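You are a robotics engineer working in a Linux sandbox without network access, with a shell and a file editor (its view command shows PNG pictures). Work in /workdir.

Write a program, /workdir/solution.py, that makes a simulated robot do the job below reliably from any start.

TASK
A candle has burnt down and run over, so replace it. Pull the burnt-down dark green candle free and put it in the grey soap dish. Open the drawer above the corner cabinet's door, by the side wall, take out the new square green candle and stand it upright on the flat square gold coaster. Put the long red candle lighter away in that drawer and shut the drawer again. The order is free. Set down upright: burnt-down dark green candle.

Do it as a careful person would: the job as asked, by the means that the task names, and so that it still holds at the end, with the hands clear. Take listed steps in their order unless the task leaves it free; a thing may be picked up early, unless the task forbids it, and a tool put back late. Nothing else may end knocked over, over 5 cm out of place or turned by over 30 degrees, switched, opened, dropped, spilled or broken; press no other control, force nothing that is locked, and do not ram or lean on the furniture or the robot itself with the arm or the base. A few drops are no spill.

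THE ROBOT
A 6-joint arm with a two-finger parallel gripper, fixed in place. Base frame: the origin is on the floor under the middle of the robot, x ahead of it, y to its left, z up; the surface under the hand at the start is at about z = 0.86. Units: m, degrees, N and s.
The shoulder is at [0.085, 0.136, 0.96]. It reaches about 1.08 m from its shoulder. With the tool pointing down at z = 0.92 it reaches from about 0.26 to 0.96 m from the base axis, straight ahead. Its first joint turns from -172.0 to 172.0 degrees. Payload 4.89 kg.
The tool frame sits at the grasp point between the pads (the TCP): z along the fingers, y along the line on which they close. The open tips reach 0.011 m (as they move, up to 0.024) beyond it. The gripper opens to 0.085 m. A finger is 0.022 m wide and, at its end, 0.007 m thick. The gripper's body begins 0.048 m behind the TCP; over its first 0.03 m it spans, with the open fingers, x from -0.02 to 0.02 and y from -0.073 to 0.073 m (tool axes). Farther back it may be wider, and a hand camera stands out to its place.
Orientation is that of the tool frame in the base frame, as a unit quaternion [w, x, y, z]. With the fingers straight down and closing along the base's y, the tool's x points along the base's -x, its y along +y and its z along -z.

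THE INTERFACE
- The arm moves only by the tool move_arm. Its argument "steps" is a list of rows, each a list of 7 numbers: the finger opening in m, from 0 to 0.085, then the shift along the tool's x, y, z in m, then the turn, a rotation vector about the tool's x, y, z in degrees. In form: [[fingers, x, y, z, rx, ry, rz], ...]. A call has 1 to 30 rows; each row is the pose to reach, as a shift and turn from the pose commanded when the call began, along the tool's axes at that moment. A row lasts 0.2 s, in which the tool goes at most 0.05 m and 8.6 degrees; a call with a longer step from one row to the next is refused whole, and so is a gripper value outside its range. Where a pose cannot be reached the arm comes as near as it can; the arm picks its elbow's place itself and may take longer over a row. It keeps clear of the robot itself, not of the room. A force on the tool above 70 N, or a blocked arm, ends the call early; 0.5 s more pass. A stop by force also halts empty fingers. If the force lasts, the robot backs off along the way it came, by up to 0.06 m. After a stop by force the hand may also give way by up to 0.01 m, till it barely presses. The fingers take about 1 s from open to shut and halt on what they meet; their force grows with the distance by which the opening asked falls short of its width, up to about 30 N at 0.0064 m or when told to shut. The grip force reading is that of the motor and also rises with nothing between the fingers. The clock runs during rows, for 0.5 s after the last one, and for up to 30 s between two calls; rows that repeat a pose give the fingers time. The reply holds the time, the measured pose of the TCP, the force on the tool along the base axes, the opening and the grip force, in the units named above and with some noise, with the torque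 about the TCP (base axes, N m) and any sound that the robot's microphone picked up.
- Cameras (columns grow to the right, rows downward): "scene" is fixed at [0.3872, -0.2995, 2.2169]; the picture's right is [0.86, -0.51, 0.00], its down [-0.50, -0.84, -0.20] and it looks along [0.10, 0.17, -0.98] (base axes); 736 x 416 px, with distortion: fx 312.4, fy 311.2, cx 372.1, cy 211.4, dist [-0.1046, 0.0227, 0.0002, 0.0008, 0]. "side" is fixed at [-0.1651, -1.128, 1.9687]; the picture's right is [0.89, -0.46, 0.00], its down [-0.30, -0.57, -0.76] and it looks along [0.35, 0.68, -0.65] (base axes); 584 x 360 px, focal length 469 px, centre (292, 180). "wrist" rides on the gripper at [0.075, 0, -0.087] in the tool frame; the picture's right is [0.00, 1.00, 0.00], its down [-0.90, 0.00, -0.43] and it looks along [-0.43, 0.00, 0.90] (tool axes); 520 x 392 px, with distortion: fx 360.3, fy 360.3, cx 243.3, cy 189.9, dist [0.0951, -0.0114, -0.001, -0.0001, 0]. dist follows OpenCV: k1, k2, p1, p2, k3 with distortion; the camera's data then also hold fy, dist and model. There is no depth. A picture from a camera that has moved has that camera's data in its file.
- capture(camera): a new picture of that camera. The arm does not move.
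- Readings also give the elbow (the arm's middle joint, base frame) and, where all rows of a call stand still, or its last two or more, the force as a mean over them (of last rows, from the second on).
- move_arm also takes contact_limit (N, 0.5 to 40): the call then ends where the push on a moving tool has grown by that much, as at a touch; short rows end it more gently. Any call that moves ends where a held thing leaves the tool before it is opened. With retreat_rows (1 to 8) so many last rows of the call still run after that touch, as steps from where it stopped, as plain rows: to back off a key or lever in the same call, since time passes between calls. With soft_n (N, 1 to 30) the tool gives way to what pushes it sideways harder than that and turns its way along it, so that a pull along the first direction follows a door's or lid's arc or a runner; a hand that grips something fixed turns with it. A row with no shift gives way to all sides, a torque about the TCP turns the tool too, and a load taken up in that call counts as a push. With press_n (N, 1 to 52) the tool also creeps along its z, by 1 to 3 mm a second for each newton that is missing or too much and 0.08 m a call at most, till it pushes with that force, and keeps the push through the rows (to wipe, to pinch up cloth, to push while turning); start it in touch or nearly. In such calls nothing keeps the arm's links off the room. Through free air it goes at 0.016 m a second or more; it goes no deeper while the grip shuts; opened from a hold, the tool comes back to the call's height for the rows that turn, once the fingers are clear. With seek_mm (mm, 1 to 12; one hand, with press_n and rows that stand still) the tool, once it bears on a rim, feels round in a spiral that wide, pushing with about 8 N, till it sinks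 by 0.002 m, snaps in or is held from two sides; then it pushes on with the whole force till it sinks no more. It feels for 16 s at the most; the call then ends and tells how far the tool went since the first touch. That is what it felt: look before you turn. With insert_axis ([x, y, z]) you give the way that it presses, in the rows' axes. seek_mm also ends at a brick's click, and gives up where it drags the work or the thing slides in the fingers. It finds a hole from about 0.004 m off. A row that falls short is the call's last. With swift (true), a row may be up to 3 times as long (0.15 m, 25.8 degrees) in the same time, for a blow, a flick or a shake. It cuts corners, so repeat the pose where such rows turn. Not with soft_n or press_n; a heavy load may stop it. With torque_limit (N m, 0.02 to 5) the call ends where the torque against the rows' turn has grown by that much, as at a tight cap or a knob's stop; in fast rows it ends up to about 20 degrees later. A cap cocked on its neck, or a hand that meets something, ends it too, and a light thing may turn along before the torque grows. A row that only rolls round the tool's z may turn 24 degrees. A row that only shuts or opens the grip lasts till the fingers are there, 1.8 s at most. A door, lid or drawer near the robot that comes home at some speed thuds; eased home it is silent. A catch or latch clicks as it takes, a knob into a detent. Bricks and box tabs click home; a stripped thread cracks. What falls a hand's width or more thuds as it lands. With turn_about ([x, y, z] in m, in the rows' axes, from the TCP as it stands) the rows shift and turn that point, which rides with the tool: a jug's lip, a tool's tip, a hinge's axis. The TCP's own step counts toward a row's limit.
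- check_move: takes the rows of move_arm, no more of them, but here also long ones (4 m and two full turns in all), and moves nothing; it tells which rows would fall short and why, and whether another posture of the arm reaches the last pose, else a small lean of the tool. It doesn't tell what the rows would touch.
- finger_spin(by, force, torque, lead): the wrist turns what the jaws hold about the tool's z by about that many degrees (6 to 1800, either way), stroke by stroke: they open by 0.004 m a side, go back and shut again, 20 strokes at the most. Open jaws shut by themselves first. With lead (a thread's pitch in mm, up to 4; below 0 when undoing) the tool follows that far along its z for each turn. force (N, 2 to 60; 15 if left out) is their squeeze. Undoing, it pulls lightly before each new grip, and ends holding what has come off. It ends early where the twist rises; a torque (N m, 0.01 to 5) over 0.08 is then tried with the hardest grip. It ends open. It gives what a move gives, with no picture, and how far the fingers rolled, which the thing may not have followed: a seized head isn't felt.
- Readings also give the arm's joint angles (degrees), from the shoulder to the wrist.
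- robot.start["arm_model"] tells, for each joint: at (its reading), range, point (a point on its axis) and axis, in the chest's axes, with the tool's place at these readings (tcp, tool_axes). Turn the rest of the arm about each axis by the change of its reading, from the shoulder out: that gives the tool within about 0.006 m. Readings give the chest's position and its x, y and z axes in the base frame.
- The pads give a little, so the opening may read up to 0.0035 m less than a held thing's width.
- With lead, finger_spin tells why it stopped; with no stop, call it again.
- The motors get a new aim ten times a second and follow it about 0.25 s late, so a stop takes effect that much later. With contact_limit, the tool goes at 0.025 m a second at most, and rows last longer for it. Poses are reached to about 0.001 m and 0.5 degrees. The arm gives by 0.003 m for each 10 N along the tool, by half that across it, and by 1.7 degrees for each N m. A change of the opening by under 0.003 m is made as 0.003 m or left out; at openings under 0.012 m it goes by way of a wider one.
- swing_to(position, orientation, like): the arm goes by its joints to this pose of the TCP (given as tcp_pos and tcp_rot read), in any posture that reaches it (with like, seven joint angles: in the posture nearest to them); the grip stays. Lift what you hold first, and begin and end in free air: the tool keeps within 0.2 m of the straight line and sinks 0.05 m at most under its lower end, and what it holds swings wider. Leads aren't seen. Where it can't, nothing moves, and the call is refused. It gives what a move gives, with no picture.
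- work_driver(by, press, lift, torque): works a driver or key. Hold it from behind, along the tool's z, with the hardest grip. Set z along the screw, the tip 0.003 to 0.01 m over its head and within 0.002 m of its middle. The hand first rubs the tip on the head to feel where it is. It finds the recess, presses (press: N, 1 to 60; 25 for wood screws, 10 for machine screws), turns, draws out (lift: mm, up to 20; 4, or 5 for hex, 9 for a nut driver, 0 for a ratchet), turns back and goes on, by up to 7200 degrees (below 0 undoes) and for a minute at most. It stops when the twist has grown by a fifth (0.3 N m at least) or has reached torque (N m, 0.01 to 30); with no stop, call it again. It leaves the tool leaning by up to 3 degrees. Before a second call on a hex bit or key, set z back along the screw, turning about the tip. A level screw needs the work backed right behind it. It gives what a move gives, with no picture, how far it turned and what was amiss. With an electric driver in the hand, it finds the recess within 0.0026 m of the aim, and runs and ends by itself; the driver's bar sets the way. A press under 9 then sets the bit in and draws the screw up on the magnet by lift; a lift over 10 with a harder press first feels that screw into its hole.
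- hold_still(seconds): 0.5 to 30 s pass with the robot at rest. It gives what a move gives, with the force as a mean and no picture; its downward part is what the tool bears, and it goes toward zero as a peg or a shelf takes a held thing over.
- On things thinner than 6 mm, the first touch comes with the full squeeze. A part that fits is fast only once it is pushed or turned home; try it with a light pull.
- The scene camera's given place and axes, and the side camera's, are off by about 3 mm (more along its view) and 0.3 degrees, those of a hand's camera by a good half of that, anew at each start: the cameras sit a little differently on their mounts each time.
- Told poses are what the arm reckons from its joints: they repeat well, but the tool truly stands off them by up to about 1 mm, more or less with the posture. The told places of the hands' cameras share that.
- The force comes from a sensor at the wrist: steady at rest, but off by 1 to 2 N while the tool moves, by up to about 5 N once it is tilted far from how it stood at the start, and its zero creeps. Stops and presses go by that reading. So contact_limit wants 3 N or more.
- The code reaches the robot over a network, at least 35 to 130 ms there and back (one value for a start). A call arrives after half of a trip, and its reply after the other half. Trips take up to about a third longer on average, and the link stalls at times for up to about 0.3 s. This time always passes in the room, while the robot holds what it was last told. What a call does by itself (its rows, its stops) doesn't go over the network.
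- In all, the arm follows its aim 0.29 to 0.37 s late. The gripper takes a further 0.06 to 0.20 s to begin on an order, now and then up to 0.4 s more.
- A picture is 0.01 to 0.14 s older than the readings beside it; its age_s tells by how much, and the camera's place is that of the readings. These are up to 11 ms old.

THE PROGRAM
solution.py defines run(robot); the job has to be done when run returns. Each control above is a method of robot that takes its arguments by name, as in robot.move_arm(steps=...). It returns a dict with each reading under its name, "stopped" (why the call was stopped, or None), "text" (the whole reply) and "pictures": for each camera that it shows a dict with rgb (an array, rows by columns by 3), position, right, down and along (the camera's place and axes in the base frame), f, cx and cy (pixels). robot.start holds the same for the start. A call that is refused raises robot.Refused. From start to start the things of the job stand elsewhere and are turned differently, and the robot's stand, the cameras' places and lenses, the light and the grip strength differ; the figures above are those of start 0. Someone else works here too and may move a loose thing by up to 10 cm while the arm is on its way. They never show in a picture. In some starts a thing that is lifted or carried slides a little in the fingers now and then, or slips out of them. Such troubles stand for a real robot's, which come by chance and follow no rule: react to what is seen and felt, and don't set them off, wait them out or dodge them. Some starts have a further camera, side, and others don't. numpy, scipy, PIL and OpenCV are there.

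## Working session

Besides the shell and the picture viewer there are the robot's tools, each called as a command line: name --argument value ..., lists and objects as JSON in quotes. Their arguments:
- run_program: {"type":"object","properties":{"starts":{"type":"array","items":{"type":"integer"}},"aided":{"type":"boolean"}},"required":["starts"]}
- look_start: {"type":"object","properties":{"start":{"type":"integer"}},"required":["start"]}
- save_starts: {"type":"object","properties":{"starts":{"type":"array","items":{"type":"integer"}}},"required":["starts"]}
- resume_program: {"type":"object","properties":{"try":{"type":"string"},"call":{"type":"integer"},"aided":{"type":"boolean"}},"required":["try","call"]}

Start 0 reads:
time: 0.0
tcp_pos: [0.568, 0.0413, 1.1057]
tcp_rot: [0.001, 0.0, 1.0, 0.0]
wrist_force: [0.0, 0.0, 0.0]
moment: [0.0, 0.0, 0.0]
gripper_width: 0.0852
gripper_force: 0.1
joint angles: [-10.6, 0.1, 0.0, 95.3, 95.6, 90.0, -10.6]
elbow: [0.0619, 0.0069, 1.3849]
chest position: [-0.0002, 0.0002, 0.9601]
chest axes: [[1.0, 0.0004, 0.0], [-0.0004, 1.0, 0.0], [0.0, 0.0, 1.0]]
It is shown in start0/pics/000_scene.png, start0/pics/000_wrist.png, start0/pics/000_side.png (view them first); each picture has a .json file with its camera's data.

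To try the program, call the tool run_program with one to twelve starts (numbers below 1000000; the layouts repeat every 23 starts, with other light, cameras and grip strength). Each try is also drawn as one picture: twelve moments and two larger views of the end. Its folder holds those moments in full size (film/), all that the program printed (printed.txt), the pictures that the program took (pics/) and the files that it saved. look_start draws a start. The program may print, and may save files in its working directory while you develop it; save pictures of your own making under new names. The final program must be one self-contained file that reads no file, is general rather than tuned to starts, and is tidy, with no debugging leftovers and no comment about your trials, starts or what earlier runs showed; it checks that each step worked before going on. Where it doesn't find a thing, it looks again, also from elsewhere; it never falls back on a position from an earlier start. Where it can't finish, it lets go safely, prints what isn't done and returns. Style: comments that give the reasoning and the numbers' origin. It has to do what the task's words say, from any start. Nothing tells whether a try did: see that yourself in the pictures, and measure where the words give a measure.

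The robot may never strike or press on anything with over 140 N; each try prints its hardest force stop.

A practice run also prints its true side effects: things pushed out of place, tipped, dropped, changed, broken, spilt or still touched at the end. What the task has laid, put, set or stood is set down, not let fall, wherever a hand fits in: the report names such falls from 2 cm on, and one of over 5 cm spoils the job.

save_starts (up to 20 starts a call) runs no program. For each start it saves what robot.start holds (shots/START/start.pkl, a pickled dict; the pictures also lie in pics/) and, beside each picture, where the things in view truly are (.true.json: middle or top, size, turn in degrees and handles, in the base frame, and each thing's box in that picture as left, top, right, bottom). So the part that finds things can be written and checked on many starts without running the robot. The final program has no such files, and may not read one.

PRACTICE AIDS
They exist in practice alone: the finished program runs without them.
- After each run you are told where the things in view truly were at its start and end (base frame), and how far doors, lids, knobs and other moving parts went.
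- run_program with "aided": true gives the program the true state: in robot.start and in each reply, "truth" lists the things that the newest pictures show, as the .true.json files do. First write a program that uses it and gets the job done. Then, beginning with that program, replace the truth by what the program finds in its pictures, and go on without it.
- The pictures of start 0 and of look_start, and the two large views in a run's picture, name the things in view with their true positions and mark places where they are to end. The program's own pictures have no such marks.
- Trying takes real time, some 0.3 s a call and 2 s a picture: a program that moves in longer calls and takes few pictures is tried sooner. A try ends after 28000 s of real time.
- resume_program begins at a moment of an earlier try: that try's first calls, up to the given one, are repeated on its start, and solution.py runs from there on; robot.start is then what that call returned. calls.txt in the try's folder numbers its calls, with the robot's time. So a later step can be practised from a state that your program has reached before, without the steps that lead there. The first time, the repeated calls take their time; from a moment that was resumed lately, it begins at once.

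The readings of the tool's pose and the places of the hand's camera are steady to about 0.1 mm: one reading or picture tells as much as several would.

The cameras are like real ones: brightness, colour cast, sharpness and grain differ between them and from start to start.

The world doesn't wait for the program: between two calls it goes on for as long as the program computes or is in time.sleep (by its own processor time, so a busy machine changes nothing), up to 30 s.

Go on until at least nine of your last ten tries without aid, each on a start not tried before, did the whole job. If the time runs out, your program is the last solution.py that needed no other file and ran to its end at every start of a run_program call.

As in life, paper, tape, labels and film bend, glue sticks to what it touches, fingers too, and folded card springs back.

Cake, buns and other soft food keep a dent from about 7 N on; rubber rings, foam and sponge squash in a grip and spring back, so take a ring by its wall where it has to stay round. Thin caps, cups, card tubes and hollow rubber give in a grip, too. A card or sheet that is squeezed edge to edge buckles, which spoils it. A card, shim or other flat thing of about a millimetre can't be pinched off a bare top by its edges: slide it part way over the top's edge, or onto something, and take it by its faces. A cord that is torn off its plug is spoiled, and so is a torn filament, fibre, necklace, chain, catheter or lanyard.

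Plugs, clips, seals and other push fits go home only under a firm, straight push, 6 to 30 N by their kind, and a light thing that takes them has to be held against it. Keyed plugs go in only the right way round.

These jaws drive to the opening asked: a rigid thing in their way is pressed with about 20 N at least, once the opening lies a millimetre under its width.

```bash
cd /workdir; ls -laR . | head -50; for f in start0/pics/*.json; do echo $f; cat $f; echo; done; nproc; free -g; python3 -c "import cv2, scipy, numpy, sys; print(cv2.__version__, scipy.__version__, numpy.__version__, sys.version)"; pip list 2>/dev/null
```

```text
.:
total 16
drwxr-xr-x  4 agent agent 4096 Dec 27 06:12 .
drwxr-xr-x 22 root  root  4096 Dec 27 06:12 ..
drwxr-xr-x  2 agent agent 4096 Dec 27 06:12 pics
drwxr-xr-x  3 agent agent 4096 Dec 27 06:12 start0

./pics:
total 8
drwxr-xr-x 2 agent agent 4096 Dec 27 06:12 .
drwxr-xr-x 4 agent agent 4096 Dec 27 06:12 ..

./start0:
total 12
drwxr-xr-x 3 agent agent 4096 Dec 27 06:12 .
drwxr-xr-x 4 agent agent 4096 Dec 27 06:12 ..
drwxr-xr-x 2 agent agent 4096 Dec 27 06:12 pics

./start0/pics:
total 1052
drwxr-xr-x 2 agent agent   4096 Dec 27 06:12 .
drwxr-xr-x 3 agent agent   4096 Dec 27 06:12 ..
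-rw-r--r-- 1 agent agent    276 Jan  1  1970 000_scene.json
-rw-r--r-- 1 agent agent 355835 Jan  1  1970 000_scene.png
-rw-r--r-- 1 agent agent    195 Jan  1  1970 000_side.json
-rw-r--r-- 1 agent agent 368289 Jan  1  1970 000_side.png
-rw-r--r-- 1 agent agent    274 Jan  1  1970 000_wrist.json
-rw-r--r-- 1 agent agent 330187 Jan  1  1970 000_wrist.png
start0/pics/000_scene.json
{"position": [0.3872, -0.2995, 2.2169], "right": [0.8587, -0.5125, 0.0], "down": [-0.5021, -0.8413, -0.2003], "along": [0.1026, 0.172, -0.9797], "f": 312.4, "cx": 372.1, "cy": 211.4, "fy": 311.2, "dist": [-0.1046, 0.0227, 0.0002, 0.0008, 0], "model": "radial", "age_s": 0.052}
start0/pics/000_side.json
{"position": [-0.1651, -1.128, 1.9687], "right": [0.8879, -0.46, 0.0], "down": [-0.297, -0.5733, -0.7636], "along": [0.3513, 0.678, -0.6456], "f": 468.9, "cx": 292.0, "cy": 180.0, "age_s": 0.032}
start0/pics/000_wrist.json
{"position": [0.4921, 0.0402, 1.1925], "right": [0.0003, 1.0, 0.0015], "down": [0.9019, -0.0008, 0.4317], "along": [0.4317, 0.0012, -0.9019], "f": 360.3, "cx": 243.3, "cy": 189.9, "fy": 360.3, "dist": [0.0951, -0.0114, -0.001, -0.0001, 0], "model": "radial", "age_s": 0.047}
2
               total        used        free      shared  buff/cache   available
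Mem:               3           0           3           0           0           3
Swap:              0           0           0
4.12.0 1.16.1 2.3.5 3.13.15 (main, Aug  5 2026, 12:25:43) [GCC 15.3.0]
```

View /workdir/start0/pics/000_scene.png

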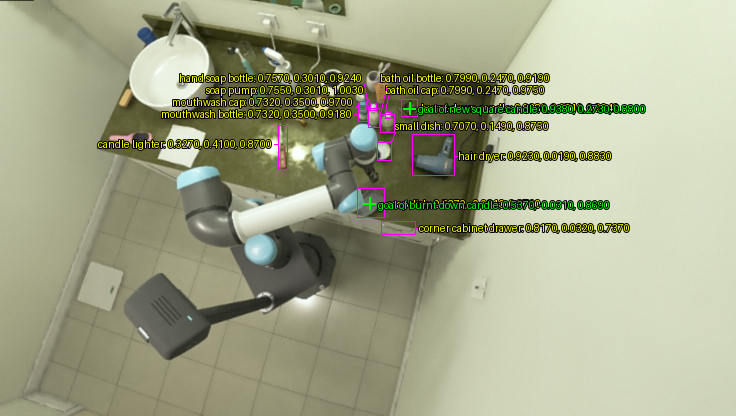

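View /workdir/start0/pics/000_wrist.png

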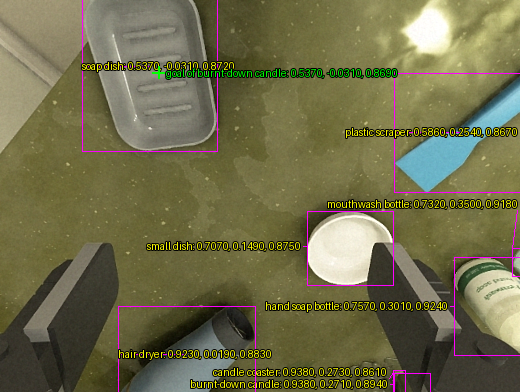

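View /workdir/start0/pics/000_side.png

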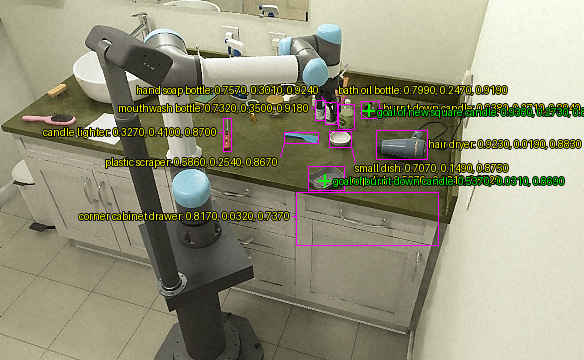

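save_starts --starts '[0,1,2,3,4,5,6,7,8,9,10,11,12,13,14,15,16,17,18,19]'

```text
shots/0: start.pkl, pics/000_scene.true.json, pics/000_wrist.true.json, pics/000_side.true.json
shots/1: start.pkl, pics/000_scene.true.json, pics/000_wrist.true.json, pics/000_side.true.json
shots/2: start.pkl, pics/000_scene.true.json, pics/000_wrist.true.json, pics/000_side.true.json
shots/3: start.pkl, pics/000_scene.true.json, pics/000_wrist.true.json, pics/000_side.true.json
shots/4: start.pkl, pics/000_scene.true.json, pics/000_wrist.true.json, pics/000_side.true.json
shots/5: start.pkl, pics/000_scene.true.json, pics/000_wrist.true.json, pics/000_side.true.json
shots/6: start.pkl, pics/000_scene.true.json, pics/000_wrist.true.json, pics/000_side.true.json
shots/7: start.pkl, pics/000_scene.true.json, pics/000_wrist.true.json, pics/000_side.true.json
shots/8: start.pkl, pics/000_scene.true.json, pics/000_wrist.true.json, pics/000_side.true.json
shots/9: start.pkl, pics/000_scene.true.json, pics/000_wrist.true.json, pics/000_side.true.json
shots/10: start.pkl, pics/000_scene.true.json, pics/000_wrist.true.json, pics/000_side.true.json
shots/11: start.pkl, pics/000_scene.true.json, pics/000_wrist.true.json, pics/000_side.true.json
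shots/12: start.pkl, pics/000_scene.true.json, pics/000_wrist.true.json, pics/000_side.true.json
shots/13: start.pkl, pics/000_scene.true.json, pics/000_wrist.true.json, pics/000_side.true.json
shots/14: start.pkl, pics/000_scene.true.json, pics/000_wrist.true.json, pics/000_side.true.json
shots/15: start.pkl, pics/000_scene.true.json, pics/000_wrist.true.json, pics/000_side.true.json
shots/16: start.pkl, pics/000_scene.true.json, pics/000_wrist.true.json, pics/000_side.true.json
shots/17: start.pkl, pics/000_scene.true.json, pics/000_wrist.true.json, pics/000_side.true.json
shots/18: start.pkl, pics/000_scene.true.json, pics/000_wrist.true.json, pics/000_side.true.json
shots/19: start.pkl, pics/000_scene.true.json, pics/000_wrist.true.json, pics/000_side.true.json
```

save_starts --starts '[20,21,22,23,24,25,26,27,28,29,30,31,32,33,34,35,36,37,38,39]'

```text
shots/20: start.pkl, pics/000_scene.true.json, pics/000_wrist.true.json, pics/000_side.true.json
shots/21: start.pkl, pics/000_scene.true.json, pics/000_wrist.true.json, pics/000_side.true.json
shots/22: start.pkl, pics/000_scene.true.json, pics/000_wrist.true.json, pics/000_side.true.json
shots/23: start.pkl, pics/000_scene.true.json, pics/000_wrist.true.json, pics/000_side.true.json
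shots/24: start.pkl, pics/000_scene.true.json, pics/000_wrist.true.json, pics/000_side.true.json
shots/25: start.pkl, pics/000_scene.true.json, pics/000_wrist.true.json, pics/000_side.true.json
shots/26: start.pkl, pics/000_scene.true.json, pics/000_wrist.true.json, pics/000_side.true.json
shots/27: start.pkl, pics/000_scene.true.json, pics/000_wrist.true.json, pics/000_side.true.json
shots/28: start.pkl, pics/000_scene.true.json, pics/000_wrist.true.json, pics/000_side.true.json
shots/29: start.pkl, pics/000_scene.true.json, pics/000_wrist.true.json, pics/000_side.true.json
shots/30: start.pkl, pics/000_scene.true.json, pics/000_wrist.true.json, pics/000_side.true.json
shots/31: start.pkl, pics/000_scene.true.json, pics/000_wrist.true.json, pics/000_side.true.json
shots/32: start.pkl, pics/000_scene.true.json, pics/000_wrist.true.json, pics/000_side.true.json
shots/33: start.pkl, pics/000_scene.true.json, pics/000_wrist.true.json, pics/000_side.true.json
shots/34: start.pkl, pics/000_scene.true.json, pics/000_wrist.true.json, pics/000_side.true.json
shots/35: start.pkl, pics/000_scene.true.json, pics/000_wrist.true.json, pics/000_side.true.json
shots/36: start.pkl, pics/000_scene.true.json, pics/000_wrist.true.json, pics/000_side.true.json
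shots/37: start.pkl, pics/000_scene.true.json, pics/000_wrist.true.json, pics/000_side.true.json
shots/38: start.pkl, pics/000_scene.true.json, pics/000_wrist.true.json, pics/000_side.true.json
shots/39: start.pkl, pics/000_scene.true.json, pics/000_wrist.true.json, pics/000_side.true.json
```

```bash
cd /workdir; ls -R shots/0; for f in shots/0/pics/*.true.json; do echo $f; cat $f; echo; done; python3 -c "
import pickle,pprint
s=pickle.load(open('shots/0/start.pkl','rb'))
for k,v in s.items():
    if k=='pictures':
        for c,p in v.items():
            print(c,{a:(b if a!='rgb' else b.shape) for a,b in p.items()})
    else: print(k); pprint.pprint(v)
"
```

```text
shots/0:
pics
start.pkl

shots/0/pics:
000_scene.json
000_scene.png
000_scene.true.json
000_side.json
000_side.png
000_side.true.json
000_wrist.json
000_wrist.png
000_wrist.true.json
shots/0/pics/000_scene.true.json
{"time_s": 0.0, "things": [{"name": "burnt-down candle", "centre": [0.938, 0.271, 0.894], "size": [0.063, 0.06, 0.064], "yaw": -81.0, "tilt": 0, "foot_top_z": [0.862, 0.926], "box": [401, 99, 417, 116]}, {"name": "soap dish", "centre": [0.537, -0.031, 0.872], "size": [0.125, 0.09, 0.024], "yaw": 8.0, "tilt": 0, "foot_top_z": [0.86, 0.884], "box": [357, 188, 384, 217]}, {"name": "corner cabinet drawer", "centre": [0.817, 0.032, 0.737], "handles": [[0.596, -0.189, 0.756]], "moves": "slides", "axis": [-0.71, -0.71, 0.0], "now": 0.0, "shut_open": [0.0, 0.615], "box": [381, 221, 415, 234]}, {"name": "candle coaster", "centre": [0.938, 0.273, 0.861], "size": [0.064, 0.064, 0.002], "yaw": -81.0, "tilt": 0, "foot_top_z": [0.86, 0.862]}, {"name": "candle lighter", "centre": [0.327, 0.41, 0.87], "size": [0.223, 0.028, 0.02], "yaw": 67.0, "tilt": 0, "foot_top_z": [0.86, 0.88], "box": [278, 125, 287, 169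]}, {"name": "small dish", "centre": [0.707, 0.149, 0.875], "size": [0.085, 0.083, 0.03], "yaw": -45.0, "tilt": 0, "foot_top_z": [0.86, 0.89], "box": [377, 142, 391, 160]}, {"name": "plastic scraper", "centre": [0.586, 0.254, 0.867], "size": [0.14, 0.05, 0.014], "yaw": -41.0, "tilt": 0, "foot_top_z": [0.86, 0.874]}, {"name": "bath oil cap", "centre": [0.799, 0.247, 0.975], "size": [0.023, 0.023, 0.012], "yaw": -80.0, "tilt": 0, "foot_top_z": [0.969, 0.981], "box": [385, 112, 391, 118]}, {"name": "soap pump", "centre": [0.755, 0.301, 1.003], "handles": [[0.757, 0.301, 1.01]], "moves": "slides", "axis": [0.0, 0.0, -1.0], "now": -0.0, "shut_open": [0.0, 0.009], "box": [370, 103, 376, 110]}, {"name": "bath oil bottle", "centre": [0.799, 0.247, 0.919], "size": [0.061, 0.061, 0.118], "yaw": -80.0, "tilt": 0, "foot_top_z": [0.86, 0.977], "box": [380, 114, 394, 132]}, {"name": "mouthwash cap", "centre": [0.732, 0.35, 0.97], "size": [0.028, 0.028, 0.02], "yaw": -85.0, "tilt": 0, "foot_top_z": [0.96, 0.98], "box": [359, 101, 366, 109]}, {"name": "hand soap bottle", "centre": [0.757, 0.301, 0.924], "size": [0.052, 0.052, 0.128], "yaw": -72.0, "tilt": 0, "foot_top_z": [0.86, 0.988], "box": [368, 108, 379, 127]}, {"name": "hair dryer", "centre": [0.923, 0.019, 0.883], "size": [0.185, 0.209, 0.074], "yaw": -45.0, "tilt": 12, "foot_top_z": [0.817, 0.948], "box": [412, 134, 454, 175]}, {"name": "mouthwash bottle", "centre": [0.732, 0.35, 0.918], "size": [0.042, 0.042, 0.116], "yaw": -85.0, "tilt": 0, "foot_top_z": [0.86, 0.976], "box": [358, 105, 368, 121]}]}
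shots/0/pics/000_side.true.json
{"time_s": 0.0, "things": [{"name": "burnt-down candle", "centre": [0.938, 0.271, 0.894], "size": [0.063, 0.06, 0.064], "yaw": -81.0, "tilt": 0, "foot_top_z": [0.862, 0.926], "box": [361, 101, 379, 118]}, {"name": "soap dish", "centre": [0.537, -0.031, 0.872], "size": [0.125, 0.09, 0.024], "yaw": 8.0, "tilt": 0, "foot_top_z": [0.86, 0.884], "box": [308, 166, 344, 190]}, {"name": "corner cabinet drawer", "centre": [0.817, 0.032, 0.737], "handles": [[0.596, -0.189, 0.756]], "moves": "slides", "axis": [-0.71, -0.71, 0.0], "now": 0.0, "shut_open": [0.0, 0.615], "box": [296, 192, 438, 245]}, {"name": "candle coaster", "centre": [0.938, 0.273, 0.861], "size": [0.064, 0.064, 0.002], "yaw": -81.0, "tilt": 0, "foot_top_z": [0.86, 0.862]}, {"name": "candle lighter", "centre": [0.327, 0.41, 0.87], "size": [0.223, 0.028, 0.02], "yaw": 67.0, "tilt": 0, "foot_top_z": [0.86, 0.88], "box": [223, 118, 231, 151]}, {"name": "small dish", "centre": [0.707, 0.149, 0.875], "size": [0.085, 0.083, 0.03], "yaw": -45.0, "tilt": 0, "foot_top_z": [0.86, 0.89], "box": [329, 131, 351, 147]}, {"name": "plastic scraper", "centre": [0.586, 0.254, 0.867], "size": [0.14, 0.05, 0.014], "yaw": -41.0, "tilt": 0, "foot_top_z": [0.86, 0.874], "box": [284, 132, 318, 143]}, {"name": "bath oil cap", "centre": [0.799, 0.247, 0.975], "size": [0.023, 0.023, 0.012], "yaw": -80.0, "tilt": 0, "foot_top_z": [0.969, 0.981]}, {"name": "soap pump", "centre": [0.755, 0.301, 1.003], "handles": [[0.757, 0.301, 1.01]], "moves": "slides", "axis": [0.0, 0.0, -1.0], "now": -0.0, "shut_open": [0.0, 0.009]}, {"name": "bath oil bottle", "centre": [0.799, 0.247, 0.919], "size": [0.061, 0.061, 0.118], "yaw": -80.0, "tilt": 0, "foot_top_z": [0.86, 0.977], "box": [338, 104, 354, 129]}, {"name": "mouthwash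 cap", "centre": [0.732, 0.35, 0.97], "size": [0.028, 0.028, 0.02], "yaw": -85.0, "tilt": 0, "foot_top_z": [0.96, 0.98]}, {"name": "hand soap bottle", "centre": [0.757, 0.301, 0.924], "size": [0.052, 0.052, 0.128], "yaw": -72.0, "tilt": 0, "foot_top_z": [0.86, 0.988], "box": [325, 102, 337, 124]}, {"name": "hair dryer", "centre": [0.923, 0.019, 0.883], "size": [0.185, 0.209, 0.074], "yaw": -45.0, "tilt": 12, "foot_top_z": [0.817, 0.948], "box": [376, 130, 427, 159]}, {"name": "mouthwash bottle", "centre": [0.732, 0.35, 0.918], "size": [0.042, 0.042, 0.116], "yaw": -85.0, "tilt": 0, "foot_top_z": [0.86, 0.976], "box": [315, 100, 325, 120]}]}
shots/0/pics/000_wrist.true.json
{"time_s": 0.0, "things": [{"name": "burnt-down candle", "centre": [0.938, 0.271, 0.894], "size": [0.063, 0.06, 0.064], "yaw": -81.0, "tilt": 0, "foot_top_z": [0.862, 0.926], "box": [394, 373, 430, 399]}, {"name": "soap dish", "centre": [0.537, -0.031, 0.872], "size": [0.125, 0.09, 0.024], "yaw": 8.0, "tilt": 0, "foot_top_z": [0.86, 0.884], "box": [82, -19, 217, 151]}, {"name": "corner cabinet drawer", "centre": [0.817, 0.032, 0.737], "handles": [[0.596, -0.189, 0.756]], "moves": "slides", "axis": [-0.71, -0.71, 0.0], "now": 0.0, "shut_open": [0.0, 0.615]}, {"name": "candle coaster", "centre": [0.938, 0.273, 0.861], "size": [0.064, 0.064, 0.002], "yaw": -81.0, "tilt": 0, "foot_top_z": [0.86, 0.862], "box": [393, 370, 405, 398]}, {"name": "candle lighter", "centre": [0.327, 0.41, 0.87], "size": [0.223, 0.028, 0.02], "yaw": 67.0, "tilt": 0, "foot_top_z": [0.86, 0.88]}, {"name": "small dish", "centre": [0.707, 0.149, 0.875], "size": [0.085, 0.083, 0.03], "yaw": -45.0, "tilt": 0, "foot_top_z": [0.86, 0.89], "box": [307, 211, 393, 285]}, {"name": "plastic scraper", "centre": [0.586, 0.254, 0.867], "size": [0.14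, 0.05, 0.014], "yaw": -41.0, "tilt": 0, "foot_top_z": [0.86, 0.874], "box": [394, 73, 524, 192]}, {"name": "bath oil cap", "centre": [0.799, 0.247, 0.975], "size": [0.023, 0.023, 0.012], "yaw": -80.0, "tilt": 0, "foot_top_z": [0.969, 0.981]}, {"name": "soap pump", "centre": [0.755, 0.301, 1.003], "handles": [[0.757, 0.301, 1.01]], "moves": "slides", "axis": [0.0, 0.0, -1.0], "now": -0.0, "shut_open": [0.0, 0.009]}, {"name": "bath oil bottle", "centre": [0.799, 0.247, 0.919], "size": [0.061, 0.061, 0.118], "yaw": -80.0, "tilt": 0, "foot_top_z": [0.86, 0.977]}, {"name": "mouthwash cap", "centre": [0.732, 0.35, 0.97], "size": [0.028, 0.028, 0.02], "yaw": -85.0, "tilt": 0, "foot_top_z": [0.96, 0.98]}, {"name": "hand soap bottle", "centre": [0.757, 0.301, 0.924], "size": [0.052, 0.052, 0.128], "yaw": -72.0, "tilt": 0, "foot_top_z": [0.86, 0.988], "box": [454, 257, 525, 355]}, {"name": "hair dryer", "centre": [0.923, 0.019, 0.883], "size": [0.185, 0.209, 0.074], "yaw": -45.0, "tilt": 12, "foot_top_z": [0.817, 0.948], "box": [118, 306, 255, 397]}, {"name": "mouthwash bottle", "centre": [0.732, 0.35, 0.918], "size": [0.042, 0.042, 0.116], "yaw": -85.0, "tilt": 0, "foot_top_z": [0.86, 0.976], "box": [512, 248, 523, 276]}]}
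stopped
None
text
('time: 0.0\n'
 'tcp_pos: [0.568, 0.0413, 1.1057]\n'
 'tcp_rot: [0.001, 0.0, 1.0, 0.0]\n'
 'wrist_force: [0.0, 0.0, 0.0]\n'
 'moment: [0.0, 0.0, 0.0]\n'
 'gripper_width: 0.0852\n'
 'gripper_force: 0.1\n'
 'joint angles: [-10.6, 0.1, 0.0, 95.3, 95.6, 90.0, -10.6]\n'
 'elbow: [0.0619, 0.0069, 1.3849]\n'
 'chest position: [-0.0002, 0.0002, 0.9601]\n'
 'chest axes: [[1.0, 0.0004, 0.0], [-0.0004, 1.0, 0.0], [0.0, 0.0, 1.0]]')
time
0.0
tcp_pos
[0.568, 0.0413, 1.1057]
tcp_rot
[0.001, 0.0, 1.0, 0.0]
wrist_force
[0.0, 0.0, 0.0]
moment
[0.0, 0.0, 0.0]
gripper_width
0.0852
gripper_force
0.1
joint angles
[-10.6, 0.1, 0.0, 95.3, 95.6, 90.0, -10.6]
elbow
[0.0619, 0.0069, 1.3849]
chest position
[-0.0002, 0.0002, 0.9601]
chest axes
[[1.0, 0.0004, 0.0], [-0.0004, 1.0, 0.0], [0.0, 0.0, 1.0]]
scene {'position': array([ 0.3872, -0.2995,  2.2169]), 'right': array([ 0.8587, -0.5125,  0.    ]), 'down': array([-0.5021, -0.8413, -0.2003]), 'along': array([ 0.1026,  0.172 , -0.9797]), 'f': 312.4, 'cx': 372.1, 'cy': 211.4, 'fy': 311.2, 'dist': array([-0.1046,  0.0227,  0.0002,  0.0008,  0.    ]), 'model': 'radial', 'age_s': 0.052, 'rgb': (416, 736, 3)}
wrist {'position': array([0.4921, 0.0402, 1.1925]), 'right': array([3.0e-04, 1.0e+00, 1.5e-03]), 'down': array([ 9.019e-01, -8.000e-04,  4.317e-01]), 'along': array([ 0.4317,  0.0012, -0.9019]), 'f': 360.3, 'cx': 243.3, 'cy': 189.9, 'fy': 360.3, 'dist': array([ 0.0951, -0.0114, -0.001 , -0.0001,  0.    ]), 'model': 'radial', 'age_s': 0.047, 'rgb': (392, 520, 3)}
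side {'position': array([-0.1651, -1.128 ,  1.9687]), 'right': array([ 0.8879, -0.46  ,  0.    ]), 'down': array([-0.297 , -0.5733, -0.7636]), 'along': array([ 0.3513,  0.678 , -0.6456]), 'f': 468.9, 'cx': 292.0, 'cy': 180.0, 'age_s': 0.032, 'rgb': (360, 584, 3)}
arm_model
{'at': [-10.64, 0.15, 0.0, 95.33, 95.55, 89.96, -10.64],
 'axis': [[0.0, 0.0, 1.0],
          [0.1846, 0.9828, 0.0],
          [0.0, 0.0, 0.0],
          [0.1846, 0.9828, 0.0],
          [-0.1846, -0.9828, 0.0],
          [-0.9828, 0.1846, -0.0014],
          [0.0015, 0.0005, -1.0]],
 'point': [[0.06, 0.0, 0.0],
           [0.0855, 0.1356, 0.0],
           [0.0855, 0.1356, 0.0],
           [0.0624, 0.0067, 0.425],
           [0.4459, -0.0653, 0.3876],
           [0.4693, 0.0595, 0.3876],
           [0.5678, 0.0411, 0.2878]],
 'range': [[-170.0, 170.0],
           [-95.0, 112.0],
           [0.0, 0.0],
           [2.0, 164.0],
           [-66.0, 273.0],
           [-170.0, 170.0],
           [-175.0, 175.0]],
 'slides': [False, False, False, False, False, False, False],
 'tcp': [0.568, 0.0411, 0.1457],
 'tool_axes': [[-1.0, 0.0, -0.0015],
               [0.0, 1.0, 0.0005],
               [0.0015, 0.0005, -1.0]]}
```

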